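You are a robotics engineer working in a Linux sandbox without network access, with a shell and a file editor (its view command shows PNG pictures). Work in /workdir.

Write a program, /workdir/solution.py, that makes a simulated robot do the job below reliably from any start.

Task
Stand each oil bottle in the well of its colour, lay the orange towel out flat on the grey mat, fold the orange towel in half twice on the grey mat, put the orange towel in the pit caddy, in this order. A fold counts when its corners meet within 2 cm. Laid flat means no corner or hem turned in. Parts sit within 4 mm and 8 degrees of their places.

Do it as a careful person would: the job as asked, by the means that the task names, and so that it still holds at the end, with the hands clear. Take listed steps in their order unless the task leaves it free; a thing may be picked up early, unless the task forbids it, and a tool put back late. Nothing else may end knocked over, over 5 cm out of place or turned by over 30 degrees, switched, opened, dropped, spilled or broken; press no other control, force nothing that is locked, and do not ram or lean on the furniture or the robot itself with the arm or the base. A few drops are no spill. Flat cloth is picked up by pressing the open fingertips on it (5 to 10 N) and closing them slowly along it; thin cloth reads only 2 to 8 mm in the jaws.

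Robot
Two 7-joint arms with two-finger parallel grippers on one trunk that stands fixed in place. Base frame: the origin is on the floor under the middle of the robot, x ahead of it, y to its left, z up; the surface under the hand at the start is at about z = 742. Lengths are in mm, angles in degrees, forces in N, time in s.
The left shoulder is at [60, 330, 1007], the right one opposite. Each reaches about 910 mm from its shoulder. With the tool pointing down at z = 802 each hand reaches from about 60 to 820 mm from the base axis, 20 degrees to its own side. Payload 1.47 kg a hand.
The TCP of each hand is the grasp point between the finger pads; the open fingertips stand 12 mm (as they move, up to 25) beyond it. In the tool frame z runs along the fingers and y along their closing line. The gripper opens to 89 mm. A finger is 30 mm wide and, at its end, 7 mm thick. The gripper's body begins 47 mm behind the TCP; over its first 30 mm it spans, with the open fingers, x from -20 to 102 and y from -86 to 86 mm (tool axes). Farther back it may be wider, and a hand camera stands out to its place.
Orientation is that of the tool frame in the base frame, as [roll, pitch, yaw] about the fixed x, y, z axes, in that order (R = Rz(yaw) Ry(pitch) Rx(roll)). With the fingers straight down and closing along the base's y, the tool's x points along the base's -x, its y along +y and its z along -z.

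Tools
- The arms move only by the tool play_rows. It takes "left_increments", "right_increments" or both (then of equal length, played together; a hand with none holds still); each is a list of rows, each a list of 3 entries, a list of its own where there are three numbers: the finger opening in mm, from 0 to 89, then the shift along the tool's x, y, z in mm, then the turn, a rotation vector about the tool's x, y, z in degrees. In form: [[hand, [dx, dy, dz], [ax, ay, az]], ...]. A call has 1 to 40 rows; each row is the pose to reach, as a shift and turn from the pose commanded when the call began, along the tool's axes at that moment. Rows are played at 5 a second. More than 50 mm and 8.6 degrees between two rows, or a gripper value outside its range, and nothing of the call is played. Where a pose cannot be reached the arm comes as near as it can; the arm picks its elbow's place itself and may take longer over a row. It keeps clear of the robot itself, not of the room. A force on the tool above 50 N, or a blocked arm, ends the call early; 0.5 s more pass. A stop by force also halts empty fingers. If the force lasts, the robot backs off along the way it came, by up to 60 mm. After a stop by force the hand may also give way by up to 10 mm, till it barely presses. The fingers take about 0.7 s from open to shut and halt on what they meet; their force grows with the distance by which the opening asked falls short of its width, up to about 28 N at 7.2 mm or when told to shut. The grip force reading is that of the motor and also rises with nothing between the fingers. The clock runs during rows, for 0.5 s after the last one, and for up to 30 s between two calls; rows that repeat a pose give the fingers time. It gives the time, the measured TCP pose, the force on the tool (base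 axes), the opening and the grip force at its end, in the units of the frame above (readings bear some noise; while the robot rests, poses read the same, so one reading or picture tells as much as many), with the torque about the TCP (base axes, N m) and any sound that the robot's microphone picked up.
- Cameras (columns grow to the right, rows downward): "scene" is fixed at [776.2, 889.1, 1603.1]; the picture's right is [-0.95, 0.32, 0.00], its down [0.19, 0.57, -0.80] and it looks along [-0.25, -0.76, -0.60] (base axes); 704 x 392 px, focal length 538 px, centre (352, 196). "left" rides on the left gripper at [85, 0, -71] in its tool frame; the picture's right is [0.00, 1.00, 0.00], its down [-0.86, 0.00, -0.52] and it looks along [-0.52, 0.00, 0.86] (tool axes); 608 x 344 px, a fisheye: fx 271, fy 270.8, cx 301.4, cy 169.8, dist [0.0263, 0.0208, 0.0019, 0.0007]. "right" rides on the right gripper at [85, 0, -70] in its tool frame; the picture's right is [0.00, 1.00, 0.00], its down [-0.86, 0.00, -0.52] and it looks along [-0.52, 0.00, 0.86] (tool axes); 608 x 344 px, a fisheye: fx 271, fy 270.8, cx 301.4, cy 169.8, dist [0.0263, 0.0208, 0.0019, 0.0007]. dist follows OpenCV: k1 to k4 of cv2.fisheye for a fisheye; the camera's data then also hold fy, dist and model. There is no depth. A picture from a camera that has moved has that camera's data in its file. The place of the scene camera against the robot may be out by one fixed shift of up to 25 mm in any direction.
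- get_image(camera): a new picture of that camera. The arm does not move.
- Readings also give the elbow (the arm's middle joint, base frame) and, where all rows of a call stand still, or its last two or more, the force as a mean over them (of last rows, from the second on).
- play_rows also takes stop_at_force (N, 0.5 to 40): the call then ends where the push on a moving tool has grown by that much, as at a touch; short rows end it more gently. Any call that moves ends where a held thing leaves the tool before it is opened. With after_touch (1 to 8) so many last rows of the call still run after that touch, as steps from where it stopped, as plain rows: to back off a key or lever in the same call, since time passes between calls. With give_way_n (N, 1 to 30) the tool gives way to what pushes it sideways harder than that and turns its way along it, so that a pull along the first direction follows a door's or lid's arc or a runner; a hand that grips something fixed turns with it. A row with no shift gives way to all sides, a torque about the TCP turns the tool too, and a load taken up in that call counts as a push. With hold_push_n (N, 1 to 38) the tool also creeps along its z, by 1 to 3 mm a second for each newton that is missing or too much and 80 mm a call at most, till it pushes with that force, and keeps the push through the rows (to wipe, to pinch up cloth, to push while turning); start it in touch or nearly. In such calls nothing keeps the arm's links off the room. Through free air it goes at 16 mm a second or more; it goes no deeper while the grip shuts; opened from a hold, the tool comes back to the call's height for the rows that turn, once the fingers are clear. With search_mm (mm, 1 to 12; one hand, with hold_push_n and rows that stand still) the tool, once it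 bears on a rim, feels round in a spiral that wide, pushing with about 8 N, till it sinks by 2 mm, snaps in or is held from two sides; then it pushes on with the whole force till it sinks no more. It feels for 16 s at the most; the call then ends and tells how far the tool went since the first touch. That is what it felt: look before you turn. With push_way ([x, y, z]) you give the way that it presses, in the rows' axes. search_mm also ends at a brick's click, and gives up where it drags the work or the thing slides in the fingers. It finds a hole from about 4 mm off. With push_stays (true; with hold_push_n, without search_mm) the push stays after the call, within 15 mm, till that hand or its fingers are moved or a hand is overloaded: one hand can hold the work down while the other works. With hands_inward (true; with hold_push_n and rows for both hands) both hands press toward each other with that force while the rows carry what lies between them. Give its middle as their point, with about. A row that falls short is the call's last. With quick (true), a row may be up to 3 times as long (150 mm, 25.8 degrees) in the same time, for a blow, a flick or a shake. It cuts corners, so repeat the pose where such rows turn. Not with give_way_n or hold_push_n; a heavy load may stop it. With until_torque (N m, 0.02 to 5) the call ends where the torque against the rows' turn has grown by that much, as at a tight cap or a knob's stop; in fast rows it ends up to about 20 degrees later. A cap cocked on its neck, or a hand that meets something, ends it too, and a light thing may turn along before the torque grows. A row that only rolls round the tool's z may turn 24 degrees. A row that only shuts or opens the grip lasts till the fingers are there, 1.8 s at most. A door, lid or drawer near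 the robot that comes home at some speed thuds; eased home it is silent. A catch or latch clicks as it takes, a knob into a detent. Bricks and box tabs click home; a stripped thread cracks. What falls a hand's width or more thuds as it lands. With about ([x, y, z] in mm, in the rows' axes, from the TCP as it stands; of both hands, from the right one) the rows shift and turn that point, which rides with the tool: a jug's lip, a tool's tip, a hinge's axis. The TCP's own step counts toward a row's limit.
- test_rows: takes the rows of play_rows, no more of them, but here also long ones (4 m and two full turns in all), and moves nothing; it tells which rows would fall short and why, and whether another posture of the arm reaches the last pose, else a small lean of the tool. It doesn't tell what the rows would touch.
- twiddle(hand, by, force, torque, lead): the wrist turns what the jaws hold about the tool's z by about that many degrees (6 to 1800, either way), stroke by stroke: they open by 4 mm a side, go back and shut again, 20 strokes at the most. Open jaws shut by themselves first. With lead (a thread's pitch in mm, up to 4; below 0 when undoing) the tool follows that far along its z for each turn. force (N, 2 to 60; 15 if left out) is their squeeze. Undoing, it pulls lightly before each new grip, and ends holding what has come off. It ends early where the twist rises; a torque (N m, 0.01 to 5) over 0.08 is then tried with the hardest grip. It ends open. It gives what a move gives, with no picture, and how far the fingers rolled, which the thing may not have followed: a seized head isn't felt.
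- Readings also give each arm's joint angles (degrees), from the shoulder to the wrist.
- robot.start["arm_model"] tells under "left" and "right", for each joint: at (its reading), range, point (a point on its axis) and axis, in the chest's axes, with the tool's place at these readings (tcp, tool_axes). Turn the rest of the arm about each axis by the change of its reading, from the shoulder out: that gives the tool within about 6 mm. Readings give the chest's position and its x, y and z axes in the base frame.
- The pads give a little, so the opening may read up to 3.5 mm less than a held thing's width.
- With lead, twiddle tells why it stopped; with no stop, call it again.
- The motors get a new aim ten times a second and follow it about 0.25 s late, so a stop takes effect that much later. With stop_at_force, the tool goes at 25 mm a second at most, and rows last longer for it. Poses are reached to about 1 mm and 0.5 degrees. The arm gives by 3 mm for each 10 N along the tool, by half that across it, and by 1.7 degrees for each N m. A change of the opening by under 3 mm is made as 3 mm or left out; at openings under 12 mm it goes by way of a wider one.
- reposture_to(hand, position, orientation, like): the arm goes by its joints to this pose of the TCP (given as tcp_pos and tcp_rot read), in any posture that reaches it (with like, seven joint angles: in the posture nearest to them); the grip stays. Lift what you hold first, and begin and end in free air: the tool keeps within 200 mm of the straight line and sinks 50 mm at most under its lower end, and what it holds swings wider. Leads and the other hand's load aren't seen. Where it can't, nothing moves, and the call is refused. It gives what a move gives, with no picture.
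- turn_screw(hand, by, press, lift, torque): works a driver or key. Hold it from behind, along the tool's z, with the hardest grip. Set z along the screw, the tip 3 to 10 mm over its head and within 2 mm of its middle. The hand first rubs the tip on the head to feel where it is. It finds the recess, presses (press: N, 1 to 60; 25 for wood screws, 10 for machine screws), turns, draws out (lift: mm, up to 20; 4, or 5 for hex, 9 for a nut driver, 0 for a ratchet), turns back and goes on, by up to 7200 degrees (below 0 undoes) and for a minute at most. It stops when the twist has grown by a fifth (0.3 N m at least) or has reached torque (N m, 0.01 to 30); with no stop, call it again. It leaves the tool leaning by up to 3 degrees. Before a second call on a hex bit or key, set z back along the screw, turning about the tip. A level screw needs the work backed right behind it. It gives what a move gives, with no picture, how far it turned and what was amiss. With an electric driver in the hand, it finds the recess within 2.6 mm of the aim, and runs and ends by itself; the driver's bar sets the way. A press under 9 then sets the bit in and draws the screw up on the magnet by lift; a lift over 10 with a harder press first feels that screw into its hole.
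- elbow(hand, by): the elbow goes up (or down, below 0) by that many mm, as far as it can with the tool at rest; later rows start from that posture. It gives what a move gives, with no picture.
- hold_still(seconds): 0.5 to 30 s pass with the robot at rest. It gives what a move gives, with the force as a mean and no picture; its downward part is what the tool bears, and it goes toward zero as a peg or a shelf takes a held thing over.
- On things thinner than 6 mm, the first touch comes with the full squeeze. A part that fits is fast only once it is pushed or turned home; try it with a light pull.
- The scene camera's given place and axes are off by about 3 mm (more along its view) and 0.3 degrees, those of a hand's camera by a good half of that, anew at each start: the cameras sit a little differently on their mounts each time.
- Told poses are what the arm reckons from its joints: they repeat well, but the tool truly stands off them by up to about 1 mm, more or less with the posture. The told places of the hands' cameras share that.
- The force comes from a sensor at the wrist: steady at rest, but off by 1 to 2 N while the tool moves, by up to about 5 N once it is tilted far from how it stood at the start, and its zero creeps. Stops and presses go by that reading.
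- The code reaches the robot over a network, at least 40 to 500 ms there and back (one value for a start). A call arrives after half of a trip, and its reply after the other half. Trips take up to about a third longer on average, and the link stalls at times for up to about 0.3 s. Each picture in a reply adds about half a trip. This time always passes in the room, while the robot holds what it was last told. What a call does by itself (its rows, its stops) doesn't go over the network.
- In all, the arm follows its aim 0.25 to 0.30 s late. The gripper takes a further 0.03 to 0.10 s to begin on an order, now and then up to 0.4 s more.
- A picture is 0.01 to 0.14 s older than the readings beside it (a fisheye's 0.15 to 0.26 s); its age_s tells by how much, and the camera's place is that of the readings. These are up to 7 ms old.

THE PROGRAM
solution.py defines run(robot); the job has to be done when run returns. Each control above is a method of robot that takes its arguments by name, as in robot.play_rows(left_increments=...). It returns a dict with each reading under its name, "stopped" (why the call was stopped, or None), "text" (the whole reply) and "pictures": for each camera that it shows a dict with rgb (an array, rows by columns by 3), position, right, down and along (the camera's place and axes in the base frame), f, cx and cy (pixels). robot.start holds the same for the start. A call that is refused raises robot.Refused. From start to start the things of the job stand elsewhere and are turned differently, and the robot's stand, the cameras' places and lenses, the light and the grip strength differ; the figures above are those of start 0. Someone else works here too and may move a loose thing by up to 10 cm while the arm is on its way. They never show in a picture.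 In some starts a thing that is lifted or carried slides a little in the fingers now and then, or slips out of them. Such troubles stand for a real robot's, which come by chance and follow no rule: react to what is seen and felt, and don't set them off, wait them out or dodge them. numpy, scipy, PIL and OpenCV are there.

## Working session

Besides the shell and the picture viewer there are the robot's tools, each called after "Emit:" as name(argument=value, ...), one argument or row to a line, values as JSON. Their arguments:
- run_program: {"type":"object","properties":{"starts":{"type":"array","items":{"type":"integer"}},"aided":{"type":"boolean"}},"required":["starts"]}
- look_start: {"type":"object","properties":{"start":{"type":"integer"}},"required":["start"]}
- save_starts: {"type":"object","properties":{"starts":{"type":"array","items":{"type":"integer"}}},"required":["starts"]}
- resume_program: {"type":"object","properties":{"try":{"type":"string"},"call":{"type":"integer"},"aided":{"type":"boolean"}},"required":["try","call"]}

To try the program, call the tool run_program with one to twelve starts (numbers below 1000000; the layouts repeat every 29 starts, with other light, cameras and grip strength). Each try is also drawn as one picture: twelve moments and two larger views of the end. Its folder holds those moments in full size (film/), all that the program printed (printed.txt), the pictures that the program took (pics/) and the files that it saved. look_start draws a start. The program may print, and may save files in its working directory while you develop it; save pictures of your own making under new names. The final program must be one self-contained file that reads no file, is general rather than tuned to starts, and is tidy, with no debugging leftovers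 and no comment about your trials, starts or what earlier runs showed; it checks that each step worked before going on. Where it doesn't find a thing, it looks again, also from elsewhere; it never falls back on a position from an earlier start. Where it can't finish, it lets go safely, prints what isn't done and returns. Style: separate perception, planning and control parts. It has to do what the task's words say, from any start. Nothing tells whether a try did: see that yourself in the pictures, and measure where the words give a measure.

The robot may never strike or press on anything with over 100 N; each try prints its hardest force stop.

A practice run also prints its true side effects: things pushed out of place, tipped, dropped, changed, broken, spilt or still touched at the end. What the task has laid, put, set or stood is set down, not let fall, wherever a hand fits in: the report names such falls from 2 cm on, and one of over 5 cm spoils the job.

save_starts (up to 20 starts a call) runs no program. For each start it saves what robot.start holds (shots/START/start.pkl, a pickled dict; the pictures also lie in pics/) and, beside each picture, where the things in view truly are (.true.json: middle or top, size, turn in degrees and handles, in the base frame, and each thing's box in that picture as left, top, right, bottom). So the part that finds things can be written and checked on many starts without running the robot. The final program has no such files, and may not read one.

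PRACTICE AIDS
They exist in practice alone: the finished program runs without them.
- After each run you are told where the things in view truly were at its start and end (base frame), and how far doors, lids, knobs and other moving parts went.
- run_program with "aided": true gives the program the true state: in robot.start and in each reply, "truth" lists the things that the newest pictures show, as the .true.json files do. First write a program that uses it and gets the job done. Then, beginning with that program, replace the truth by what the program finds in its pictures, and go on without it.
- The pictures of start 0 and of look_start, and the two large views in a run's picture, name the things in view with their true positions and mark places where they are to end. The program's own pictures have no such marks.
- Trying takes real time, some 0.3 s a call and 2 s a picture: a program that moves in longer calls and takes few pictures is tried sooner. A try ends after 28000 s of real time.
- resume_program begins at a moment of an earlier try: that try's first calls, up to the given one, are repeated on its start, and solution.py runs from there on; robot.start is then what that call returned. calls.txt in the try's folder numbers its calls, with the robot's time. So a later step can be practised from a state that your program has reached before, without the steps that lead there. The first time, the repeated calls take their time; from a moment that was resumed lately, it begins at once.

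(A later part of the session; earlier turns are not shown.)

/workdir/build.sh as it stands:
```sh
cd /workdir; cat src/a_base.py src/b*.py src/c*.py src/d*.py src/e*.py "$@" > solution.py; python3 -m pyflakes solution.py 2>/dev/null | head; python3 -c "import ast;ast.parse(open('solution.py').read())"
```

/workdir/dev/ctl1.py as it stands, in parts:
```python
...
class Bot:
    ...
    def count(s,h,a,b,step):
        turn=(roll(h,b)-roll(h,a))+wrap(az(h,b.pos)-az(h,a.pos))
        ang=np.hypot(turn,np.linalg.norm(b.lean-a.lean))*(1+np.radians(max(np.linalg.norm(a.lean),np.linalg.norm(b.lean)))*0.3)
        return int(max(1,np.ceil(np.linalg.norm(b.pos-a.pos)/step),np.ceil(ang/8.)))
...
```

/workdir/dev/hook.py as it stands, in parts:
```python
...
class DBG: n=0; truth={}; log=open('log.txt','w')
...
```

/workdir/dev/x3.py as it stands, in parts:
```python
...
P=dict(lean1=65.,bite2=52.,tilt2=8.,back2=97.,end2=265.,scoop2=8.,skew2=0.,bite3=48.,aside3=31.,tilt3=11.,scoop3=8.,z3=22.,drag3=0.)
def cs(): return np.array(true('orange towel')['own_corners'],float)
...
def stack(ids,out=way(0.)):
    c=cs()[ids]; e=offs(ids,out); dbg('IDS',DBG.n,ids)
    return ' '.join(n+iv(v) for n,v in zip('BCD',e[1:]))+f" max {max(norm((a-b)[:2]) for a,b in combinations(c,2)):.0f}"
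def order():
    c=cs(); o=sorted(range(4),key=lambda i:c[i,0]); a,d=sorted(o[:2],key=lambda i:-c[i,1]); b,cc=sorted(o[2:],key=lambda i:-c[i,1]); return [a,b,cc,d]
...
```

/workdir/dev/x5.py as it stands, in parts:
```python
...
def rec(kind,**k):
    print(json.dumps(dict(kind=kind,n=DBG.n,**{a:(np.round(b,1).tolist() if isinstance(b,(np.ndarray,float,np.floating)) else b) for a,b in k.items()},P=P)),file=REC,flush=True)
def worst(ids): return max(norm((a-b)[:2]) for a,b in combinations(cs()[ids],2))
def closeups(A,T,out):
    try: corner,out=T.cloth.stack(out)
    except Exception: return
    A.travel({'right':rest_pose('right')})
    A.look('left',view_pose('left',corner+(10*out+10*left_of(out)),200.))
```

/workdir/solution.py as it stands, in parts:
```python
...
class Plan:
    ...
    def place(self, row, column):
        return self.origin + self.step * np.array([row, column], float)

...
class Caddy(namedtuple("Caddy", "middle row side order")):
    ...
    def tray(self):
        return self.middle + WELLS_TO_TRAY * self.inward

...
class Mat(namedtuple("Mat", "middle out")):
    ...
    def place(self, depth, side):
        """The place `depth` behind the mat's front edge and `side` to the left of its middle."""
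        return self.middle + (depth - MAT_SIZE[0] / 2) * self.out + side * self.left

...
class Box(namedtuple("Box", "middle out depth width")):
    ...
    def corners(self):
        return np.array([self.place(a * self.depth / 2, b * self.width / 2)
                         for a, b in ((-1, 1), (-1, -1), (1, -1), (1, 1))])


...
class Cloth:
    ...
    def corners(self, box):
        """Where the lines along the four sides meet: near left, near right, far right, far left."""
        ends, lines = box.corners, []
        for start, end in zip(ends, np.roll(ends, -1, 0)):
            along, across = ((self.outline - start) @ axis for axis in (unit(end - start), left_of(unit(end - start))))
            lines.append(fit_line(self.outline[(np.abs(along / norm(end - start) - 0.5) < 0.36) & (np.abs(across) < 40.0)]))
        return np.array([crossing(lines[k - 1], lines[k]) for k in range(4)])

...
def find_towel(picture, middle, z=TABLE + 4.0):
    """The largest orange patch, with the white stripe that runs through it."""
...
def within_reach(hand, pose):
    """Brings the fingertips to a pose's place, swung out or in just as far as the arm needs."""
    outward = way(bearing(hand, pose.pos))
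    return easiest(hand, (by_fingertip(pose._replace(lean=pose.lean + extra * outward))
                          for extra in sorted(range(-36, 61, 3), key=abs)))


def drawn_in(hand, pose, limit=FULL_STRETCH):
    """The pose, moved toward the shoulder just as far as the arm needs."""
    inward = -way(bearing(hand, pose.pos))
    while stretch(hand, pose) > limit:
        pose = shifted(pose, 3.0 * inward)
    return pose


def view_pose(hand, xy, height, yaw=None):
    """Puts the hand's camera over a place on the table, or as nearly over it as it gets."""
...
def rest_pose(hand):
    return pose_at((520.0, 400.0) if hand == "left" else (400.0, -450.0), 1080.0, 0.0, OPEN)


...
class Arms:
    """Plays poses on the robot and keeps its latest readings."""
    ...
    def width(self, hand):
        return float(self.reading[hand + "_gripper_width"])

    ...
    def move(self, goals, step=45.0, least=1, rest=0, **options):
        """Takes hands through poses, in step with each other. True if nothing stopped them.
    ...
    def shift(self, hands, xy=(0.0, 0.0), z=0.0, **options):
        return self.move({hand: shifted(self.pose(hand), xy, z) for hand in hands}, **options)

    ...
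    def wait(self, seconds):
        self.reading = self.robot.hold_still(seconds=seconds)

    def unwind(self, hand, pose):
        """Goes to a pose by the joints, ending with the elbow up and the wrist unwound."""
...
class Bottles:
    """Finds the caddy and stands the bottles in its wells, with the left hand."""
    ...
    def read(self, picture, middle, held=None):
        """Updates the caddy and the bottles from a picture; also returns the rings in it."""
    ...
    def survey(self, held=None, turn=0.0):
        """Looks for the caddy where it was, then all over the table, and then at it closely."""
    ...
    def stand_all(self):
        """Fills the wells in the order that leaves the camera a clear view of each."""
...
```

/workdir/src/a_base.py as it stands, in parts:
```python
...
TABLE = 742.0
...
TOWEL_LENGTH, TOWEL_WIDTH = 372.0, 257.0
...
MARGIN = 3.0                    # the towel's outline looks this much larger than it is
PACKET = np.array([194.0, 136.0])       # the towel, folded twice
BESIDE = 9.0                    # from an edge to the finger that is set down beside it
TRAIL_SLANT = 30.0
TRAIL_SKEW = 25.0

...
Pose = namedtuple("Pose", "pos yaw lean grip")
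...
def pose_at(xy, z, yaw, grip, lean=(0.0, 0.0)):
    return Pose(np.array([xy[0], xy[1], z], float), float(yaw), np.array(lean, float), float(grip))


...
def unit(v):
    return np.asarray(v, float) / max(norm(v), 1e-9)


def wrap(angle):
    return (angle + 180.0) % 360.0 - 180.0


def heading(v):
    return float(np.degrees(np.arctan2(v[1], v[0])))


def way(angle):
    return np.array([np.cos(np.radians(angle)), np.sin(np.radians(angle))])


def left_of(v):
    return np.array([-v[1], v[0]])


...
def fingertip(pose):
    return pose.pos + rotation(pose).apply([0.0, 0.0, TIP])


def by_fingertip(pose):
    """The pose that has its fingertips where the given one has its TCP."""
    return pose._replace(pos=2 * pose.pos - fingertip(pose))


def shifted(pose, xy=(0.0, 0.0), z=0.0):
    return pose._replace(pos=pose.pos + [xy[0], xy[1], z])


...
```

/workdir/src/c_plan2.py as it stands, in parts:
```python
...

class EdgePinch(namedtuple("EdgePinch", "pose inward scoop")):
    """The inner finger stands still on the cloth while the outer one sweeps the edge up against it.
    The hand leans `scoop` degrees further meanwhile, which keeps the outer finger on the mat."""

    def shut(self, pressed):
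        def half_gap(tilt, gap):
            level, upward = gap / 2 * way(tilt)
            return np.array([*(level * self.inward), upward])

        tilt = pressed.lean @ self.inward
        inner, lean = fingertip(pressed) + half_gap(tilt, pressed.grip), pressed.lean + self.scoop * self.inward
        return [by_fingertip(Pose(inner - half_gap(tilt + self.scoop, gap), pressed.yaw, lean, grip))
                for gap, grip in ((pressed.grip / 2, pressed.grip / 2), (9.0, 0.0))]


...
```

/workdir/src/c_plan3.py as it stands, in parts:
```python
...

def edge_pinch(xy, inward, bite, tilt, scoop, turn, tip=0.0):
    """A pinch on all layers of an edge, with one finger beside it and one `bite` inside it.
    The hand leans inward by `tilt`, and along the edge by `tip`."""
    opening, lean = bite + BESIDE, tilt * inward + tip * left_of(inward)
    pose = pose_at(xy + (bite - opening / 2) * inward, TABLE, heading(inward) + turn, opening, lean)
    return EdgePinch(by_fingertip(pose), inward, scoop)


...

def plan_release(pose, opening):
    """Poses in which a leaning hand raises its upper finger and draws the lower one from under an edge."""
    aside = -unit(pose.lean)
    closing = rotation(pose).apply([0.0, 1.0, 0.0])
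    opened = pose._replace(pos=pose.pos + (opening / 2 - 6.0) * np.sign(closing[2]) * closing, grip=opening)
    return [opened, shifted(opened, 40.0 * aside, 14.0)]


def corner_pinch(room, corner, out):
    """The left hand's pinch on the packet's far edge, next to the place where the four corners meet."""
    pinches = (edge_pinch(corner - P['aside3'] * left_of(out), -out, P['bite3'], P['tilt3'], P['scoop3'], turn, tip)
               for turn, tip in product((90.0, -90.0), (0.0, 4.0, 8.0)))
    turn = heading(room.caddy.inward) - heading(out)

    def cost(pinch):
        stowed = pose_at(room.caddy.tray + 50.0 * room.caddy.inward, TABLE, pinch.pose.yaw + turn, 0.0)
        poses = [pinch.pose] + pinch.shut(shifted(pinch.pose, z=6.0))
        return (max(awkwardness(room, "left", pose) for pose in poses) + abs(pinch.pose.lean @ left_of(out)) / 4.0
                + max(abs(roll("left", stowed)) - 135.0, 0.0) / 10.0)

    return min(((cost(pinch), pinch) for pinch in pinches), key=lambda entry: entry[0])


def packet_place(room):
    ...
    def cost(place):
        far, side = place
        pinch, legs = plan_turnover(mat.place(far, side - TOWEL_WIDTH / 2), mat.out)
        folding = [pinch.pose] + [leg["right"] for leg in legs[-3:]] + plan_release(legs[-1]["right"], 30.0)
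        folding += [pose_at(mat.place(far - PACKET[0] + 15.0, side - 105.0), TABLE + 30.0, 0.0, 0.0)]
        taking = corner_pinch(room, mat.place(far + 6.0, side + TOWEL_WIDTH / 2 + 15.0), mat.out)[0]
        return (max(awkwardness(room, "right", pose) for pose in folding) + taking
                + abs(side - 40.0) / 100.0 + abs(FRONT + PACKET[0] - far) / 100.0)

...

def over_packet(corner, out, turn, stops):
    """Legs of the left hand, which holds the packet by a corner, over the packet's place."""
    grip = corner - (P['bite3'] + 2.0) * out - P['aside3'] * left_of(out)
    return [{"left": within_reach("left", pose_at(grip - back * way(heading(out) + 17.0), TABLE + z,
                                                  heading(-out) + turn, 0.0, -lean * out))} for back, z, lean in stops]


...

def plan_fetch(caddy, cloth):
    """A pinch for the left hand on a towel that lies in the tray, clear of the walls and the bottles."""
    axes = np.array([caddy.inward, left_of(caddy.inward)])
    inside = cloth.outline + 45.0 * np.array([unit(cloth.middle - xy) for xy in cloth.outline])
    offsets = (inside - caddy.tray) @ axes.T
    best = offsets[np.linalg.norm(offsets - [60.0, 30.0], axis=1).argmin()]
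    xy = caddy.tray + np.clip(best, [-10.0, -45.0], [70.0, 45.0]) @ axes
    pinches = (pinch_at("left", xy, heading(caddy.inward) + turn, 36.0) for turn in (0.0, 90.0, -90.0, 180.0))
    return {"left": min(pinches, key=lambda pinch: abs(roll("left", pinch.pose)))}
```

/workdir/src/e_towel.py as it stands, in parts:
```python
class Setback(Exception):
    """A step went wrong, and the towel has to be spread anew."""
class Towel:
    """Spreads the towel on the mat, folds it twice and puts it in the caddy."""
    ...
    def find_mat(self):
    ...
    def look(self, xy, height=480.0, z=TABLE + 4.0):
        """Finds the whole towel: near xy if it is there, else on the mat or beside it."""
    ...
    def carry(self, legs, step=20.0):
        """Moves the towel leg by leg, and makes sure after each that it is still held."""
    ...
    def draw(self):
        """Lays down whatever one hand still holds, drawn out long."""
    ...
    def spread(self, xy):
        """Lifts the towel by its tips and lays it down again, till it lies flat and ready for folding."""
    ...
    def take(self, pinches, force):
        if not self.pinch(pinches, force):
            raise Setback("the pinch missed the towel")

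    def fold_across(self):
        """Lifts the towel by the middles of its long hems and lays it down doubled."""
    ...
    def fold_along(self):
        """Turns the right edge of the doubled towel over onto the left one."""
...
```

```bash
cd /workdir && cat src/e_towel.py; echo -------; cat dev/x3.py; echo ------; cat dev/x5.py; echo -----; cat dev/x6.py; echo -----; cat dev/e75.py; echo ----; cat dev/hook.py
```

```text
class Setback(Exception):
    """A step went wrong, and the towel has to be spread anew."""


class Towel:
    """Spreads the towel on the mat, folds it twice and puts it in the caddy."""

    def __init__(self, arms, bottles):
        self.arms, self.bottles = arms, bottles
        self.mat = None
        self.cloth = None

    @property
    def room(self):
        return Room(self.bottles.caddy, self.mat)

    def find_mat(self):
        self.arms.move({"left": rest_pose("left")})
        for xy in ((560.0, -230.0), (560.0, -80.0), (480.0, -380.0)):
            self.mat = find_mat(self.arms.look("right", view_pose("right", xy, 470.0, 0.0)), xy)
            if self.mat:
                self.arms.mat = self.mat
                return
        raise GiveUp("the mat was not found")

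    def view(self, xy, height, z, turn=0.0):
        hand, other = HANDS if self.mat.side(xy) > 170.0 else HANDS[::-1]
        yaw = heading(self.mat.out) + (turn if hand == "right" else -turn)
        pose = view_pose(hand, xy + (0.0 if turn else 0.09 * height) * way(yaw), height, yaw)
        self.arms.travel({hand: pose, other: rest_pose(other)}, rest=2)
        return find_towel(self.arms.picture(hand), xy, z)

    def look(self, xy, height=480.0, z=TABLE + 4.0):
        """Finds the whole towel: near xy if it is there, else on the mat or beside it."""
        places = [xy] + [self.mat.place(*p) for p in ((200.0, 0.0), (100.0, 400.0), (150.0, 250.0))]
        for xy in places:
            cloth = self.view(xy, height, z)
            for more, turn in ((40.0, 0.0), (60.0, 90.0)):
                if cloth and not cloth.whole:
                    cloth = self.view(cloth.middle, height + more, z, turn)
            if cloth and cloth.whole:
                self.cloth = cloth
                return cloth
            height = 480.0
        raise GiveUp("the towel was not found")

    def held(self, hand):
        return self.arms.grip[hand] == 0.0 and self.arms.width(hand) > 1.5

    def pinch(self, pinches, force=7.0):
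        """Presses the open fingertips on the cloth and shuts them. True if all hands hold it."""
        arms = self.arms
        poses = {hand: pinch.pose for hand, pinch in pinches.items()}
        arms.travel({**{hand: rest_pose(hand) for hand in HANDS}, **approach(pinches)})
        arms.move({hand: shifted(pose, z=60.0) for hand, pose in poses.items()})
        for hand, pose in poses.items():
            arms.move({hand: shifted(pose, z=-12.0)}, step=5.0, stop_at_force=2.5)
        arms.move({hand: arms.pose(hand) for hand in poses}, least=5, hold_push_n=force)
        shut = {hand: pinch.shut(arms.pose(hand)) for hand, pinch in pinches.items()}
        for _ in range(4):
            if not arms.move(shut, least=9 // max(map(len, shut.values())) + 1, hold_push_n=force):
                arms.grip.update({hand: arms.width(hand) for hand in shut})
                shut = {hand: poses[-1:] for hand, poses in shut.items()}
            elif max(map(arms.width, shut)) > 25.0:
                force = max(force / 2, 3.0)
                shut = {hand: [shifted(arms.pose(hand), z=1.0)._replace(grip=0.0)] for hand in shut}
            else:
                break
        if all(self.held(hand) and arms.width(hand) < 30.0 for hand in pinches):
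            return True
        self.let_go(list(pinches))
        return False

    def carry(self, legs, step=20.0):
        """Moves the towel leg by leg, and makes sure after each that it is still held."""
        for leg in legs:
            for _ in range(3):
                arrived = self.arms.move(leg, step=step)
                if not all(self.held(hand) for hand in leg):
                    raise Setback("the towel slipped")
                if arrived:
                    break

    def let_go(self, hands, opening=56.0):
        self.arms.set_grip(hands, opening, least=3)
        self.arms.move({hand: drawn_in(hand, shifted(self.arms.pose(hand), z=150.0)) for hand in hands}, step=25.0)

    def poses(self):
        return {hand: self.arms.pose(hand) for hand in HANDS}

    def hang(self, slant):
        """Lifts the towel to the mat's front and draws it taut; returns the pair of hands."""
        self.carry(plan_lift(self.mat, self.poses(), slant), step=30.0)
        pair, front = pair_of(self.poses(), slant), middle_of(self.poses())
        if pair.span < 395.0:
            self.arms.move(pair._replace(span=400.0).at(front, CARRY), step=3.0, stop_at_force=2.0)
        if not all(map(self.held, HANDS)):
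            raise Setback("the towel slipped")
        return pair._replace(span=max(pair_of(self.poses()).span - 6.0, pair.span), out=heading(self.mat.out))

    def trail(self, pair):
        """Lays the hanging towel away from the robot, so that its free end comes to lie near."""
        legs = plan_trail(self.room, pair)
        self.carry(legs)
        self.let_go(HANDS)
        return (middle_of(legs[0]) + 2 * middle_of(legs[-1])) / 3

    def draw(self):
        """Lays down whatever one hand still holds, drawn out long."""
        holding = sorted(filter(self.held, HANDS), key=self.arms.width)[:1]
        free = [hand for hand in HANDS if hand not in holding]
        self.arms.set_grip(free, 56.0, least=3)
        self.arms.move({hand: drawn_in(hand, shifted(self.arms.pose(hand), z=60.0)) for hand in free})
        self.arms.travel({hand: rest_pose(hand) for hand in free})
        for hand in holding:
            with suppress(Setback):
                self.carry(plan_draw(self.mat, hand, self.arms.pose(hand)), step=25.0)
            self.let_go([hand])
        return self.mat.place(110.0, 20.0)

    def lay(self, pair, length, width):
        """Lays the towel that hangs by a hem flat, toward the robot."""
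        legs, middle = plan_lay(self.room, pair, length, width)
        self.carry(legs[:1], step=30.0)
        self.arms.wait(1.0)
        self.carry(legs[1:])
        self.smooth_out(pair, legs[-1])
        return middle

    def smooth_out(self, pair, poses):
        """Opens the hands on the hem that they have laid, each toward its own corner."""
        wider = pair._replace(span=pair.span + 36.0).at(middle_of(poses), fingertip(poses["left"])[2])
        self.arms.move({hand: pose._replace(grip=44.0) for hand, pose in wider.items()}, least=6)
        self.let_go(HANDS, 44.0)

    def put_down(self, hem, lengthwise, beyond):
        """Lifts what both hands have pinched and lays it down in the way that suits the hold."""
        pair = self.hang(0.0 if hem else TRAIL_SLANT)
        if pair.span < 140.0:
            return self.draw(), pair
        if hem and pair.span < 240.0:
            return self.lay(pair, TOWEL_LENGTH, TOWEL_WIDTH), pair
        if beyond and (215.0 if lengthwise else WIDE_HOLD) < pair.span < DIAGONAL_HOLD:
            return self.lay(pair._replace(slant=10.0), TOWEL_WIDTH, TOWEL_LENGTH), pair
        return self.trail(pair), pair

    def fetch(self):
        """Takes the towel out of the tray and draws it out on the mat."""
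        pinches = plan_fetch(self.bottles.caddy, self.cloth)
        if self.pinch(pinches, 5.0):
            pose = pinches["left"].pose
            self.arms.move({"left": within_reach("left", pose_at(pose.pos, TABLE + 460.0, pose.yaw, 0.0))}, step=25.0)
            return self.draw()
        return self.cloth.middle

    def spread(self, xy):
        """Lifts the towel by its tips and lays it down again, till it lies flat and ready for folding."""
        inset, last, best, stale, hem = 18.0, None, 0.0, 0, None
        for _ in range(ROUNDS):
            cloth = self.look(xy)
            dbg('SPREAD', DBG.n, round(cloth.spread, 2))
            if cloth.is_flat() and lies_ready(self.room, cloth):
                return
            if self.bottles.caddy.distance(cloth.middle) < 0.0:
                xy = self.fetch()
                continue
            best, stale = (cloth.spread, 0) if cloth.spread > best + 0.05 else (best, stale + 1)
            hem = None if hem and cloth.spread < 0.8 else plan_hem(self.room, cloth)
            pinches = hem or stale < 5 and plan_tips(self.room, cloth, inset, last and last._replace(stale=stale))
            if not pinches:
                pinches, best = plan_tip(self.room, cloth, inset), 0.0
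            if not self.pinch(pinches):
                xy, inset = cloth.middle, min(inset + 8.0, 42.0)
                continue
            inset = 18.0
            try:
                if len(pinches) == 1:
                    xy, last = self.draw(), None
                    continue
                left, right = (fingertip(pose)[:2] for pose in self.poses().values())
                xy, pair = self.put_down(hem, cloth.lengthwise(left, right) > 0.7,
                                         left_of(right - left) @ (cloth.middle - left) > 0.0)
                last = Hold(np.array([fingertip(pose)[:2] for pose in self.poses().values()]), pair.span, 0)
            except Setback:
                dbg('SLIP')
                xy, last = self.draw(), None
        raise GiveUp("the towel could not be laid flat")

    def take(self, pinches, force):
        if not self.pinch(pinches, force):
            raise Setback("the pinch missed the towel")

    def fold_across(self):
        """Lifts the towel by the middles of its long hems and lays it down doubled."""
        self.take(plan_halving(self.room, self.cloth), 7.0)
        up, down = plan_doubling(self.room, self.poses())
        self.carry(up)
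        self.arms.wait(1.0)
        self.carry(down, step=15.0)
        self.let_go(HANDS, 30.0)
        self.look(middle_of(down[-1]) + TOWEL_LENGTH / 4 * self.mat.out, 330.0, TABLE + 6.0)

    def fold_along(self):
        """Turns the right edge of the doubled towel over onto the left one."""
        box = self.cloth.box(self.mat.out)
        near, far = self.cloth.corners(box)[1:3]
        out = unit(far - near)
        pinch, legs = plan_turnover(far + MARGIN * left_of(out), out)
        self.take({"right": pinch}, 12.0)
        P['w2'] = self.arms.width('right')
        self.carry(legs, step=12.0)
        self.arms.move({"right": plan_release(self.arms.pose("right"), 30.0)}, step=8.0, least=5)
        self.arms.shift(["right"], z=120.0)
        self.look(box.place(0.0, box.width / 4), 260.0, TABLE + 12.0)

    def stow(self, middle, ahead):
        """Takes the packet by its four corners and lays it in the tray."""
        arms = self.arms
        corner, out = self.cloth.stack(self.mat.out)
        cost, pinch = corner_pinch(self.room, corner, out)
        if cost > 12.0:
            raise Setback("the hand has no room at the towel's corner")
        turn = wrap(pinch.pose.yaw - heading(pinch.inward))
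        self.take({"left": pinch}, 12.0)
        P['w3'] = self.arms.width('left')
        self.carry(plan_raising(corner, out, turn), step=15.0)
        legs = plan_lowering(middle, ahead, turn)
        self.carry(legs[:1])
        arms.wait(1.0)
        self.carry(legs[1:], step=12.0)
        arms.move({"left": shifted(arms.pose("left"), 13.0 * ahead)._replace(grip=38.0)}, least=6, rest=2)
        arms.shift(["left"], z=50.0, step=12.0)
        arms.move({"left": drawn_in("left", shifted(arms.pose("left"), z=100.0))})
-------
ROUNDS=30; INSET=np.array([6.,8.])
P=dict(lean1=65.,bite2=52.,tilt2=8.,back2=97.,end2=265.,scoop2=8.,skew2=0.,bite3=48.,aside3=31.,tilt3=11.,scoop3=8.,z3=22.,drag3=0.)
def cs(): return np.array(true('orange towel')['own_corners'],float)
def iv(v): return '(%s)'%','.join('%d'%round(x) for x in v)
def size(T,out=None):
    box=T.cloth.box(T.mat.out if out is None else out); return f'[{DBG.n}] {box.depth:.0f}x{box.width:.0f}'
def setup(robot,caddy,mat):
    A=Arms(robot); B=Bottles(A); T=Towel(A,B); T.mat=A.mat=Mat(np.array(mat,float),way(0.))
    inward=way(caddy[2]+90.); row=-left_of(inward)
    B.caddy=Caddy(np.array(caddy[:2])-WELLS_TO_MIDDLE*inward,row,1,('green','yellow','red','blue','purple'))
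    return A,B,T
def offs(ids,out):
    c=cs()[ids]; return (c[:,:2]-c[0,:2])@np.array([out,left_of(out)]).T
def stack(ids,out=way(0.)):
    c=cs()[ids]; e=offs(ids,out); dbg('IDS',DBG.n,ids)
    return ' '.join(n+iv(v) for n,v in zip('BCD',e[1:]))+f" max {max(norm((a-b)[:2]) for a,b in combinations(c,2)):.0f}"
def order():
    c=cs(); o=sorted(range(4),key=lambda i:c[i,0]); a,d=sorted(o[:2],key=lambda i:-c[i,1]); b,cc=sorted(o[2:],key=lambda i:-c[i,1]); return [a,b,cc,d]
def order2():
    c=cs(); o=sorted(range(4),key=lambda i:-c[i,1]); a,b=sorted(o[:2],key=lambda i:c[i,2]); d,cc=sorted(o[2:],key=lambda i:c[i,2]); return [a,b,cc,d]
------
import json
REC=open('rec.txt','w')
def rec(kind,**k):
    print(json.dumps(dict(kind=kind,n=DBG.n,**{a:(np.round(b,1).tolist() if isinstance(b,(np.ndarray,float,np.floating)) else b) for a,b in k.items()},P=P)),file=REC,flush=True)
def worst(ids): return max(norm((a-b)[:2]) for a,b in combinations(cs()[ids],2))
def closeups(A,T,out):
    try: corner,out=T.cloth.stack(out)
    except Exception: return
    A.travel({'right':rest_pose('right')})
    A.look('left',view_pose('left',corner+(10*out+10*left_of(out)),200.))
-----
import os,fcntl,json
def pop_job():
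    with open('/workdir/dev/queue.txt','r+') as f:
        fcntl.flock(f,fcntl.LOCK_EX); L=f.read().splitlines(); f.seek(0); f.truncate(); f.write('\n'.join(L[1:])+'\n')
    return eval(L[0])
def note(*a):
    with open('/workdir/dev/carry.log','a') as f: print(os.getcwd().split('/')[-1],*a,file=f)
def snap(A,tag,ids,cam='left'):
    A.picture(cam); tip=fingertip(A.pose('left')); c=cs()[ids]
    dbg('STAGE',tag,DBG.n,'w',A.width('left'),'tipz %.0f'%(tip[2]-TABLE),*[n+iv(v) for n,v in zip('ABCD',c-tip)])
    return c
def carry2(T,ids,home,**k):
    q=dict(bite=50.,aside=31.,tilt=11.,scoop=8.,z=22.,lean=0.,roll_=0.,press=0.,op=38.,turn=-90.,watch=False,lift=True,lr=0.,force=12.,drag=0.,grip=0.,stroke=0.,sz=26.); q.update(k)
    globals().update({'_'+a:b for a,b in q.items()})
    A=T.arms; c=cs()[ids]; out=way(0.); corner=c[:,:2].max(0)+[1.,1.]; before=offs(ids,out)
    p=edge_pinch(corner-_aside*left_of(out),-out,_bite,_tilt,_scoop,_turn); yaw=p.pose.yaw
    A.move({'left':shifted(p.pose,z=60.)._replace(grip=p.pose.grip)})
    A.move({'left':shifted(p.pose,z=24.)},step=18.)
    A.move({'left':shifted(p.pose,z=-12.)},step=5.,stop_at_force=2.5)
    A.move({'left':A.pose('left')},least=5,hold_push_n=_force)
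    sh=p.shut(A.pose('left')); sh[-1]=sh[-1]._replace(grip=_grip)
    A.move({'left':sh},least=5,hold_push_n=_force)
    w=A.width('left'); shut=A.pose('left')
    if _watch: A.wait(.5); snap(A,'pinched',ids)
    g=fingertip(shut)[:2]; diag=unit([97.-_bite,68.-_aside])
    def at(back,z,l,r=0.): return within_reach('left',pose_at(g-back*diag,TABLE+z,yaw,_grip,-l*out+r*_roll_*left_of(out)))
    if _lift:
        A.move({'left':[at(10,70,_tilt+_scoop,.3),at(50,135,14.-_lean/2,.7),at(110,240,-_lean,1.)]},step=20.,rest=4)
        if _watch: snap(A,'hanging',ids)
        g=g+home-corner
        A.move({'left':[at(125,202,-_lean,1.),at(122,177,-_lean,1.),at(88,120,-_lean*.7,1.),at(45+_drag/2,72,-_lean*.3,.7),at(12+_drag,_z+12,_lr,.3),at(0,_z,_lr)]},step=12.)
    else: A.move({'left':at(0,_z,_lr)},least=3)
    def half(gap):
        l,u=gap/2*way(_lr); return np.array([*(-l*out),u])
    if _press:
        A.shift(['left'],z=-22.,step=4.,stop_at_force=2.)
        if _watch: A.wait(.5); snap(A,'pressed',ids)
    p0=A.pose('left'); inner=fingertip(p0)+half(A.width('left'))
    o=dict(hold_push_n=_press) if _press else {}
    A.move({'left':by_fingertip(Pose(inner-half(_op),p0.yaw,p0.lean,_op))},least=int(_op/6),rest=3,**o)
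    if _watch: snap(A,'opened',ids)
    if _stroke:
        p0=A.pose('left'); p0=shifted(p0,z=TABLE+_sz+13*(_op/89)**3-(fingertip(p0)+half(_op))[2])
        A.move({'left':[p0,shifted(p0,_stroke*out)]},step=8.)
    A.shift(['left'],z=50.,step=12.,rest=2)
    c=snap(A,'done',ids)
    note(k,'w',w,*[n+iv(v) for n,v in zip('BCD',offs(ids,out)[1:])],'d',*[iv(v) for v in (offs(ids,out)-before)[1:]],'z',iv(c[:,2]-742),'max %.0f'%worst(ids),'pic',DBG.n)
-----
def run(robot):
    rng=np.random.default_rng(int(abs(robot.start['left_tcp_pos'][0]*10+robot.start['right_tcp_pos'][1]*1000)))
    A=Arms(robot)
    A.unwind('right',rest_pose('right')); A.unwind('left',rest_pose('left'))
    B=Bottles(A); B.stand_all()
    T=Towel(A,B); T.find_mat(); xy=T.mat.place(100.,400.)
    n0=DBG.n; T.spread(xy); ids=order(); rec('flat',ids=ids,c=cs()[ids],pics=DBG.n-n0,t=A.reading['time'])
    try:
        T.fold_across(); rec('one',ids=ids,c=cs()[ids]); T.fold_along(); rec('two',ids=ids,c=cs()[ids]); print('F%.0f'%worst(ids),end=' ')
        closeups(A,T,T.mat.out); rec('close',ids=ids,c=cs()[ids])
        home=T.cloth.box(T.mat.out).middle
        for k in (0,2):
            if worst(ids)>35: break
            P.update(bite3=float(rng.choice([47,53])),z3=float(rng.choice([18,25])),drag3=float(rng.choice([0,12])))
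            before=cs()[ids]; out0=T.cloth.box(T.mat.out).out
            if k<2:
                T.stow(home-[4,0],T.mat.out); T.look(home,260.,TABLE+12); out=T.cloth.box(T.mat.out).out
            else:
                cad=B.caddy; T.stow(cad.tray,cad.inward)
                T.cloth=find_towel(A.look('left',view_pose('left',cad.tray,280.)),cad.tray,TABLE+14); out=T.cloth.box(cad.inward).out
            rec('stow',k=k,ids=ids,before=before,out0=np.array(heading(out0)),out=np.array(heading(out)),c=cs()[ids]); print('S%.0f'%worst(ids),end=' ')
            closeups(A,T,out); rec('close',ids=ids,c=cs()[ids])
    except Setback as e: print('setback',e,end=' '); rec('setback'); xy=T.draw()
----


# ---- development hook (not part of the final program)
import pickle as _pk
class DBG: n=0; truth={}; log=open('log.txt','w')
def dbg(*a): print(*a,file=DBG.log,flush=True)
def true(name,top=False): return DBG.truth.get((name,top))
def r1(v): return np.round(np.asarray(v,float),1).tolist()
class _Robot:
    def __init__(s,r):
        s._r=r; s.start=r.start; s.Refused=r.Refused
        DBG.truth.update({(t['name'],'top' in t):t for t in r.start.get('truth') or []})
    def get_image(s,**k):
        x=s._r.get_image(**k); s.t=x.get('truth') or []
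        DBG.truth.update({(t['name'],'top' in t):t for t in s.t}); return x
    def __getattr__(s,n):
        f=getattr(s._r,n)
        def g(**k):
            x=f(**k); hs=[h for h in HANDS if h+'_increments' in k or k.get('hand')==h]
            o={a:b for a,b in k.items() if 'increments' not in a and a not in('position','orientation','like','hand')}
            dbg(f"   . {x['time']} {n[:4]}",*[f"{h[0]}{len(k.get(h+'_increments',[]))} {r1(x[h+'_tcp_pos'])} F{x[h+'_force']} w{x[h+'_gripper_width']}/{x[h+'_grasp_force']} q{np.round(x[h+'_joint angles']).astype(int).tolist()} e{np.int32(x[h+'_elbow']).tolist()}" for h in hs],o or '',(x['stopped'] or '').replace('the commanded pose','')[:150],('|'+x['text'][-400:] if 'search_mm' in k else ''),*[l for l in x['text'].splitlines() if 'sound' in l or 'thud' in l or 'short' in l])
            return x
        return g
_pic=Arms.picture
def _picture(self,hand):
    p=_pic(self,hand); DBG.n+=1
    _pk.dump({'pic':p,'truth':self.robot.t,'tool':tuple(self.pose(hand)),'hand':hand,'width':self.width(hand)},open(f'v_{DBG.n:02d}_{hand}.pkl','wb'))
    t=[t for t in self.robot.t if t['name']=='orange towel']
    dbg(f'pic {DBG.n} {hand}',*([np.int32(t[0]['own_corners']).tolist(),t[0]['lies_open']] if t else []))
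    return p
Arms.picture=_picture
_play=Arms.play
def _p(self,rows,**o):
    ok=_play(self,rows,**o)
    for h,q in rows[-1].items():
        e=self.pose(h).pos-q.pos; a=np.degrees((self.turn(h).inv()*rotation(q)).magnitude())
        if ok and not o and (norm(e)>8 or a>3): dbg('   !! off',h,r1(e),round(a,1),'stretch',round(stretch(h,q)),'roll',round(roll(h,q)))
    return ok
Arms.play=_p
_run=run
def run(robot): _run(_Robot(robot))
```

```bash
cd /workdir && cat dev/rec.py dev/an4.py; python3 dev/an4.py 075 2>&1 | tail -40; cat dev/carry.log | tail -12
```

```text
import json,sys,glob,numpy as np
def way(a): return np.array([np.cos(np.radians(a)),np.sin(np.radians(a))])
def off(c,a):
    c=np.array(c); o=way(a); e=(c[:,:2]-c[0,:2])@np.array([o,[-o[1],o[0]]]).T; return e
def s(e): return ' '.join('%s(%3d,%3d)'%(n,*np.round(v)) for n,v in zip('BCD',e[1:]))
for run in sys.argv[1:]:
  for f in sorted(glob.glob(f'runs/{run}*/rec.txt')):
    print(f)
    for l in open(f):
        r=json.loads(l); P=r['P']
        if r['kind']=='flat': print(' flat',r['n'],r['pics'],r['t'])
        if r['kind']=='one':
            c=np.array(r['c']); print('  one',r['n'],'lean',P['lean1'],'BA',(c[1]-c[0])[:2],'CD',(c[2]-c[3])[:2])
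        if r['kind']=='two': print('  two',r['n'],'bite',P['bite2'],'w',P['w2'],s(off(r['c'],0)),np.array(r['c'])[:,2]-742)
        if r['kind']=='stow':
            a,b=off(r['before'],r['out0']),off(r['c'],r['out'])
            print('   st',r['k'],r['n'],*[f"{k[:-1]} {P[k]:3.0f}" for k in [k for k in P if k.endswith('3') and k not in ('tilt3','scoop3','aside3')]],'|',s(b),'| d',s(b-a),np.array(r['c'])[:,2]-742)
        if r['kind']=='setback': print('   setback',r['n'],P)
import sys,glob,json,pickle; sys.path.insert(0,'/workdir/dev')
from show import *
for run in sys.argv[1:]:
  for f in sorted(glob.glob(f'/workdir/runs/{run}*/rec.txt')):
    R=[json.loads(l) for l in open(f)]
    for i,r in enumerate(R):
        if r['kind']!='two': continue
        one=R[i-1]; flat=R[i-2]; c1=np.array(one['c'])[:,:2]; c2=np.array(r['c'])[:,:2]; c0=np.array(flat['c'])[:,:2]
        p=pickle.load(open(glob.glob(f[:-7]+f"v_{one['n']:02d}_*")[0],'rb'))['pic']
        cl=find_towel(p,c1.mean(0)-[90,0],TABLE+6); box=cl.box(way(0.)); q=cl.corners(box); out=unit(q[2]-q[1]); M=np.array([out,left_of(out)]).T
        o=q[2]+MARGIN*left_of(out)
        s=lambda v:'(%4.0f,%4.0f)'%tuple(v)
        print(f[-17:-8],one['n'],r['P']['bite2'],'hd %4.1f'%heading(out),'1:',*[n+s((v-o)@M) for n,v in zip('ABCD',c1)],'2:',*[n+s((v-o)@M) for n,v in zip('ABCD',c2)],'FL',s((q[3]-o)@M),'NL',s((q[0]-o)@M),'NR',s((q[1]-o)@M))
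_start104 29 52.0 hd -1.3 1: A( -17, 254) B(  -7, 256) C(  -4,   0) D( -16,  -3) 2: A( -15, 252) B(  -5, 253) C( -11, 267) D( -22, 248) FL (  -2, 259) NL (-193, 256) NR (-191,  -3)
_start106 24 52.0 hd -0.4 1: A(  -5, 252) B(   1, 254) C(  -1,   1) D( -15,  -3) 2: A(  -3, 247) B(   2, 250) C( -11, 263) D( -15, 249) FL (   2, 261) NL (-190, 259) NR (-197,  -3)
_start107 26 52.0 hd -2.2 1: A( -18, 255) B( -14, 266) C(  -1,  11) D( -12,  -1) 2: A( -15, 251) B( -12, 263) C(  -8, 255) D( -16, 248) FL (  -9, 270) NL (-199, 254) NR (-191,  -3)
_start109 28 52.0 hd -2.5 1: A( -20, 250) B( -17, 266) C(  -4,  10) D( -12,  -5) 2: A( -19, 250) B( -16, 264) C( -13, 257) D( -20, 250) FL ( -12, 268) NL (-197, 253) NR (-188,  -3)
_start110 31 52.0 hd  0.2 1: A(  -5, 252) B(  -2, 258) C(  -4,   2) D( -16,  -6) 2: A(  -3, 250) B(   0, 256) C( -11, 266) D( -19, 250) FL (   3, 260) NL (-187, 254) NR (-191,  -3)
_start111 28 52.0 hd -2.2 1: A( -18, 255) B( -15, 264) C(  -5,  11) D( -13,  -0) 2: A( -16, 254) B( -12, 263) C( -14, 258) D( -16, 245) FL ( -10, 269) NL (-202, 256) NR (-193,  -3)
_start112 32 52.0 hd -1.6 1: A( -13, 255) B( -10, 260) C(  -7,   8) D( -13,  -1) 2: A( -10, 252) B(  -7, 258) C( -13, 265) D( -15, 250) FL (  -6, 265) NL (-195, 257) NR (-194,  -3)
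_start113 33 52.0 hd -0.4 1: A( -15, 254) B(  -1, 258) C(  -6,   6) D( -12,  -2) 2: A( -13, 249) B(  -0, 253) C( -12, 261) D( -10, 240) FL (   2, 260) NL (-193, 257) NR (-191,  -3)
_start114 27 52.0 hd -1.6 1: A( -16, 253) B( -12, 264) C(  -3,   9) D( -15,  -2) 2: A( -14, 249) B( -10, 260) C( -13, 258) D( -18, 242) FL (  -9, 271) NL (-202, 259) NR (-197,  -3)
_start115 28 52.0 hd -1.7 1: A( -24, 251) B( -16, 265) C(  -5,  12) D( -17,  -2) 2: A( -22, 250) B( -14, 263) C( -57, 220) D( -17, 251) FL ( -13, 267) NL (-199, 252) NR (-191,  -3)
078_start114 {'press': 5.0, 'op': 72.0, 'watch': True} w 11.7 B(4,17) C(7,19) D(4,3) d (0,6) (6,10) (8,10) z (2,2,19,26) max 20 pic 6
078_start114 {'press': 5.0, 'op': 72.0} w 12.1 B(1,27) C(-2,27) D(-6,13) d (-3,10) (-9,8) (-10,10) z (2,2,10,18) max 27 pic 7
078_start114 {'press': 5.0, 'op': 72.0} w 12.5 B(2,27) C(-4,30) D(-13,20) d (1,0) (-2,3) (-7,7) z (2,2,18,24) max 30 pic 8
078_start114 {'press': 5.0, 'op': 72.0} w 13.7 B(6,27) C(-6,34) D(-18,28) d (4,0) (-2,4) (-5,8) z (2,2,11,16) max 35 pic 9
078_start114 {'press': 5.0, 'op': 72.0} w 13.3 B(2,33) C(-23,42) D(-38,36) d (-4,6) (-17,8) (-20,8) z (5,7,7,8) max 52 pic 10
079_start114 {'press': 5.0, 'op': 72.0, 'grip': 12.0, 'watch': True} w 16.0 B(6,11) C(5,11) D(4,-3) d (2,0) (4,2) (8,4) z (2,2,19,24) max 14 pic 6
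079_start114 {'press': 5.0, 'op': 72.0, 'grip': 12.0} w 16.0 B(7,7) C(-4,10) D(-3,-3) d (1,-4) (-9,-1) (-7,0) z (2,3,22,27) max 14 pic 7
079_start114 {'press': 5.0, 'op': 72.0, 'grip': 12.0} w 15.2 B(5,5) C(-1,8) D(5,-8) d (-2,-2) (3,-2) (8,-5) z (2,6,15,22) max 17 pic 8
079_start114 {'press': 5.0, 'op': 72.0, 'grip': 12.0} w 17.2 B(5,4) C(-4,8) D(0,-6) d (0,-1) (-3,0) (-5,2) z (2,8,23,29) max 15 pic 9
079_start114 {'press': 5.0, 'op': 72.0, 'grip': 12.0} w 17.2 B(4,11) C(-10,16) D(-6,3) d (-1,7) (-6,8) (-6,9) z (2,12,26,33) max 19 pic 10
```

```bash
cd /workdir && cp -r src src_bak5 && python3 - <<'EOF'
import re
def sub(f,a,b):
    s=open(f).read(); assert s.count(a)==1,(f,a,s.count(a)); open(f,'w').write(s.replace(a,b))
sub('src/c_plan2.py','''class EdgePinch(namedtuple("EdgePinch", "pose inward scoop")):
    """The inner finger stands still on the cloth while the outer one sweeps the edge up against it.
    The hand leans `scoop` degrees further meanwhile, which keeps the outer finger on the mat."""

    def shut(self, pressed):
        def half_gap(tilt, gap):
            level, upward = gap / 2 * way(tilt)
            return np.array([*(level * self.inward), upward])

        tilt = pressed.lean @ self.inward
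        inner, lean = fingertip(pressed) + half_gap(tilt, pressed.grip), pressed.lean + self.scoop * self.inward
        return [by_fingertip(Pose(inner - half_gap(tilt + self.scoop, gap), pressed.yaw, lean, grip))
                for gap, grip in ((pressed.grip / 2, pressed.grip / 2), (9.0, 0.0))]
''','''class EdgePinch(namedtuple("EdgePinch", "pose inward grip")):
    """The inner finger stands still on the cloth while the outer one sweeps the edge up against it,
    to the opening `grip`. The hand leans further meanwhile, which keeps the outer finger on the mat."""

    def shut(self, pressed):
        def half_gap(tilt, gap):
            level, upward = gap / 2 * way(tilt)
            return np.array([*(level * self.inward), upward])

        tilt = pressed.lean @ self.inward
        inner, lean = fingertip(pressed) + half_gap(tilt, pressed.grip), pressed.lean + SCOOP * self.inward
        return [by_fingertip(Pose(inner - half_gap(tilt + SCOOP, gap), pressed.yaw, lean, grip))
                for gap, grip in ((pressed.grip / 2, pressed.grip / 2), (9.0, self.grip))]
''')
sub('src/a_base.py','TRAIL_SLANT = 30.0\n','''SCOOP = 8.0                     # how much further a hand leans as it shuts on an edge
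GENTLE = 12.0                   # an opening that holds the packet without shifting its layers
TRAIL_SLANT = 30.0
''')
s=open('src/c_plan3.py').read()
a=s.index('def edge_pinch'); b=s.index('def plan_release')
s=s[:a]+'''def edge_pinch(xy, inward, bite, grip, turn, tilt, tip=0.0):
    """A pinch on all layers of an edge, with one finger beside it and one `bite` inside it.
    The hand leans inward by `tilt`, and along the edge by `tip`."""
    opening, lean = bite + BESIDE, tilt * inward + tip * left_of(inward)
    pose = pose_at(xy + (bite - opening / 2) * inward, TABLE, heading(inward) + turn, opening, lean)
    return EdgePinch(by_fingertip(pose), inward, grip)


def plan_turnover(far_right, far_left, out):
    """The right hand's pinch on the doubled towel's right edge, and the legs that roll that edge
    over till its far corner lies on the left one.

    The hand stays low and leans far: the curved cloth is stiff enough to carry its corners.
    """
    over, bite = left_of(out), P['bite2']
    start = far_right + MARGIN * over - PACKET[0] / 2 * out
    end, skew = (far_left - far_right) @ over - MARGIN - bite + P['end2'], (far_left - far_right) @ out + P['skew2']
    pinch = edge_pinch(start, over, bite, P['grip2'], -90.0, 8.0)
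    stops = ((bite + 4.0, 22.0, 10.0), (bite + 8.0, 40.0, 45.0), (bite + 30.0, 52.0, 62.0), (bite + 70.0, 58.0, 62.0),
             (end - 70.0, 54.0, 58.0), (end - 20.0, 44.0, 48.0), (end, 32.0, 42.0))
    return pinch, [{"right": by_fingertip(pose_at(start + along * (over + skew / end * out), TABLE + z,
                                                  pinch.pose.yaw, pinch.grip, -lean * over))} for along, z, lean in stops]


'''+s[b:]
s=s.replace('''edge_pinch(corner - P['aside3'] * left_of(out), -out, P['bite3'], P['tilt3'], P['scoop3'], turn, tip)''','''edge_pinch(corner - P['aside3'] * left_of(out), -out, P['bite3'], P['grip3'], turn, P['tilt3'], tip)''')
s=s.replace('''plan_turnover(mat.place(far, side - TOWEL_WIDTH / 2), mat.out)''','''plan_turnover(*(mat.place(far, side + sign * (TOWEL_WIDTH / 2 + 5.0)) for sign in (-1, 1)), mat.out)''')
a=s.index('def over_packet'); b=s.index('def plan_fetch')
s=s[:a]+'''def over_packet(grip, out, turn, stops):
    """Legs of the left hand, which holds the packet near a corner, between that corner's place and the packet's middle."""
    return [{"left": within_reach("left", pose_at(grip - back * way(heading(out) + P['diag3']), TABLE + z,
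                                                  heading(-out) + turn, P['grip3'], -lean * out))} for back, z, lean in stops]


def plan_raising(grip, out, turn):
    """Legs that peel the packet off the mat, till it hangs higher than the bottles."""
    return over_packet(grip, out, turn, ((10.0, 70.0, P['tilt3'] + SCOOP), (50.0, 135.0, 14.0), (110.0, 240.0, 0.0), (110.0, 335.0, 0.0)))


def plan_lowering(grip, out, turn):
    """Legs that lay the hanging packet down, with the hand ending just over a place."""
    return over_packet(grip, out, turn, ((110.0, 335.0, 0.0), (125.0, 202.0, 0.0), (122.0, 177.0, 0.0), (88.0, 120.0, 0.0),
                                         (45.0, 72.0, 0.0), (12.0, 36.0, 0.0), (0.0, 24.0, 0.0)))


'''+s[b:]
open('src/c_plan3.py','w').write(s)

sub('src/e_towel.py','''        return self.arms.grip[hand] == 0.0 and self.arms.width(hand) > 1.5
''','''        return self.arms.grip[hand] <= GENTLE and self.arms.width(hand) > max(self.arms.grip[hand] + 0.5, 1.5)
''')
sub('src/e_towel.py','''                shut = {hand: [shifted(arms.pose(hand), z=1.0)._replace(grip=0.0)] for hand in shut}''','''                shut = {hand: [shifted(arms.pose(hand), z=1.0)] for hand in shut}''')
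s=open('src/e_towel.py').read()
a=s.index('    def fold_along')
s=s[:a]+'''    def fold_along(self):
        """Turns the right edge of the doubled towel over onto the left one."""
        box = self.cloth.box(self.mat.out)
        _, near_right, far_right, far_left = self.cloth.corners(box)
        pinch, legs = plan_turnover(far_right, far_left, unit(far_right - near_right))
        self.take({"right": pinch}, 12.0)
        P['w2'] = self.arms.width('right')
        self.carry(legs, step=12.0)
        self.arms.move({"right": plan_release(self.arms.pose("right"), 30.0)}, step=8.0, least=5)
        self.arms.shift(["right"], z=120.0)
        self.look(box.place(0.0, box.width / 4), 260.0, TABLE + 12.0)

    def stow(self, goal, ahead):
        """Takes the packet next to its four corners and lays it in the tray."""
        arms = self.arms
        corner, out = self.cloth.stack(self.mat.out)
        cost, pinch = corner_pinch(self.room, corner, out)
        if cost > 12.0:
            raise Setback("the hand has no room at the towel's corner")
        turn = wrap(pinch.pose.yaw - heading(pinch.inward))
        self.take({"left": pinch}, 12.0)
        P['w3'] = self.arms.width('left')
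        grip = fingertip(arms.pose("left"))[:2]
        self.carry(plan_raising(grip, out, turn), step=20.0)
        depth, side = (grip - corner) @ np.transpose([out, left_of(out)])
        legs = plan_lowering(goal + depth * ahead + side * left_of(ahead), ahead, turn)
        self.carry(legs[:1], step=30.0)
        arms.wait(1.0)
        self.carry(legs[1:], step=12.0)
        self.stroke_flat(ahead)

    def stroke_flat(self, ahead):
        """Sets the held edge down and opens the hand on it, so that the outer finger strokes it flat."""
        arms = self.arms
        arms.shift(["left"], z=-22.0, step=4.0, stop_at_force=2.0)
        opened = shifted(arms.pose("left"), (P['op3'] - arms.width("left")) / 2 * ahead)._replace(grip=P['op3'])
        arms.move({"left": opened}, least=11, rest=3, hold_push_n=5.0)
        arms.shift(["left"], z=50.0, step=12.0)
        arms.move({"left": drawn_in("left", shifted(arms.pose("left"), z=100.0))})
'''
open('src/e_towel.py','w').write(s)
EOF
sed -i "s/^P=dict.*/P=dict(lean1=72.,bite2=54.,grip2=0.,end2=0.,skew2=8.5,bite3=50.,aside3=31.,tilt3=11.,grip3=12.,diag3=38.,op3=62.)/" dev/x3.py
cat > dev/e80.py <<'EOF'
def tray_looks(A,B,T):
    cad=B.caddy
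    T.cloth=find_towel(A.look('left',view_pose('left',cad.tray,280.)),cad.tray,TABLE+14)
    return T.cloth.box(cad.inward).out
def run(robot):
    rng=np.random.default_rng(int(abs(robot.start['left_tcp_pos'][0]*10+robot.start['right_tcp_pos'][1]*1000)))
    A=Arms(robot)
    A.unwind('right',rest_pose('right')); A.unwind('left',rest_pose('left'))
    B=Bottles(A); B.stand_all()
    T=Towel(A,B); T.find_mat(); xy=T.mat.place(100.,400.)
    for rep in range(2):
      P.update(grip2=float(rng.choice([0,6])))
      n0=DBG.n; T.spread(xy); ids=order(); rec('flat',ids=ids,c=cs()[ids],pics=DBG.n-n0,t=A.reading['time'])
      try:
        T.fold_across(); rec('one',ids=ids,c=cs()[ids]); T.fold_along(); rec('two',ids=ids,c=cs()[ids]); print('F%.0f'%worst(ids),end=' ')
        closeups(A,T,T.mat.out); rec('close',ids=ids,c=cs()[ids])
        if worst(ids)>35: xy=T.cloth.middle; continue
        before=cs()[ids]; out0=T.cloth.box(T.mat.out).out
        B.survey()
        cad=B.caddy; T.stow(cad.tray+90.*cad.inward+72.*left_of(cad.inward),cad.inward)
        out=tray_looks(A,B,T)
        rec('stow',k=2,ids=ids,before=before,out0=np.array(heading(out0)),out=np.array(heading(out)),c=cs()[ids],tray=cad.tray,inw=np.array(heading(cad.inward))); print('S%.0f'%worst(ids),end=' ')
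        closeups(A,T,out); rec('close',ids=ids,c=cs()[ids]); xy=cad.tray
        if A.reading['time']>1100: break
      except Setback as e: print('setback',e,end=' '); rec('setback'); xy=T.draw()
EOF
sh build.sh dev/x3.py dev/x5.py dev/e80.py dev/hook.py; python3 -c "
import solution" ; cat dev/dry.py | head -30; python3 -c "
for s in [5000+i for i in range(60)]: print(s,s%29,end='; ')"
```

```text
import sys,re,time; sys.path.insert(0,'/workdir/dev')
from show import *
from room import room
ims=[]
for a in sys.argv[2:]:
    s,ns=a.split(':'); R=room(int(s))
    for n in ns.split(','):
        f=glob.glob(f'/workdir/runs/{sys.argv[1]}_start{s}/v_{int(n):02d}_*')[0]; p=pickle.load(open(f,'rb'))['pic']
        c=find_towel(p,p['position'][:2]); t=time.time()
        hem=plan_hem(R,c); pl=hem or plan_tips(R,c,18.) or plan_tip(R,c,18.)
        ims.append(show(f,step=1.6,label=f"{s}:{n} {'FLAT' if c.is_flat() else ''} {'HEM' if hem else ''} {time.time()-t:.1f}s "+' '.join(f"{norm(q.pose.lean):.0f}{'h' if norm(q.slide) else ''}" for q in pl.values()),pinch={h:(q.pose.pos,q.pose.yaw,0) for h,q in pl.items()}))
mont(ims,7,'/workdir/pics/m.png',1)
5000 12; 5001 13; 5002 14; 5003 15; 5004 16; 5005 17; 5006 18; 5007 19; 5008 20; 5009 21; 5010 22; 5011 23; 5012 24; 5013 25; 5014 26; 5015 27; 5016 28; 5017 0; 5018 1; 5019 2; 5020 3; 5021 4; 5022 5; 5023 6; 5024 7; 5025 8; 5026 9; 5027 10; 5028 11; 5029 12; 5030 13; 5031 14; 5032 15; 5033 16; 5034 17; 5035 18; 5036 19; 5037 20; 5038 21; 5039 22; 5040 23; 5041 24; 5042 25; 5043 26; 5044 27; 5045 28; 5046 0; 5047 1; 5048 2; 5049 3; 5050 4; 5051 5; 5052 6; 5053 7; 5054 8; 5055 9; 5056 10; 5057 11; 5058 12; 5059 13; 
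```

```bash
python3 -c "
import random; random.seed(1)
print([29*random.randrange(100,30000)+l for l in (18,21,20,23,9,14,6,15,16,24,25,27)])"
```

```text
[130576, 543800, 808192, 765275, 728692, 62857, 245288, 114942, 473702, 726039, 430037, 451673]
```

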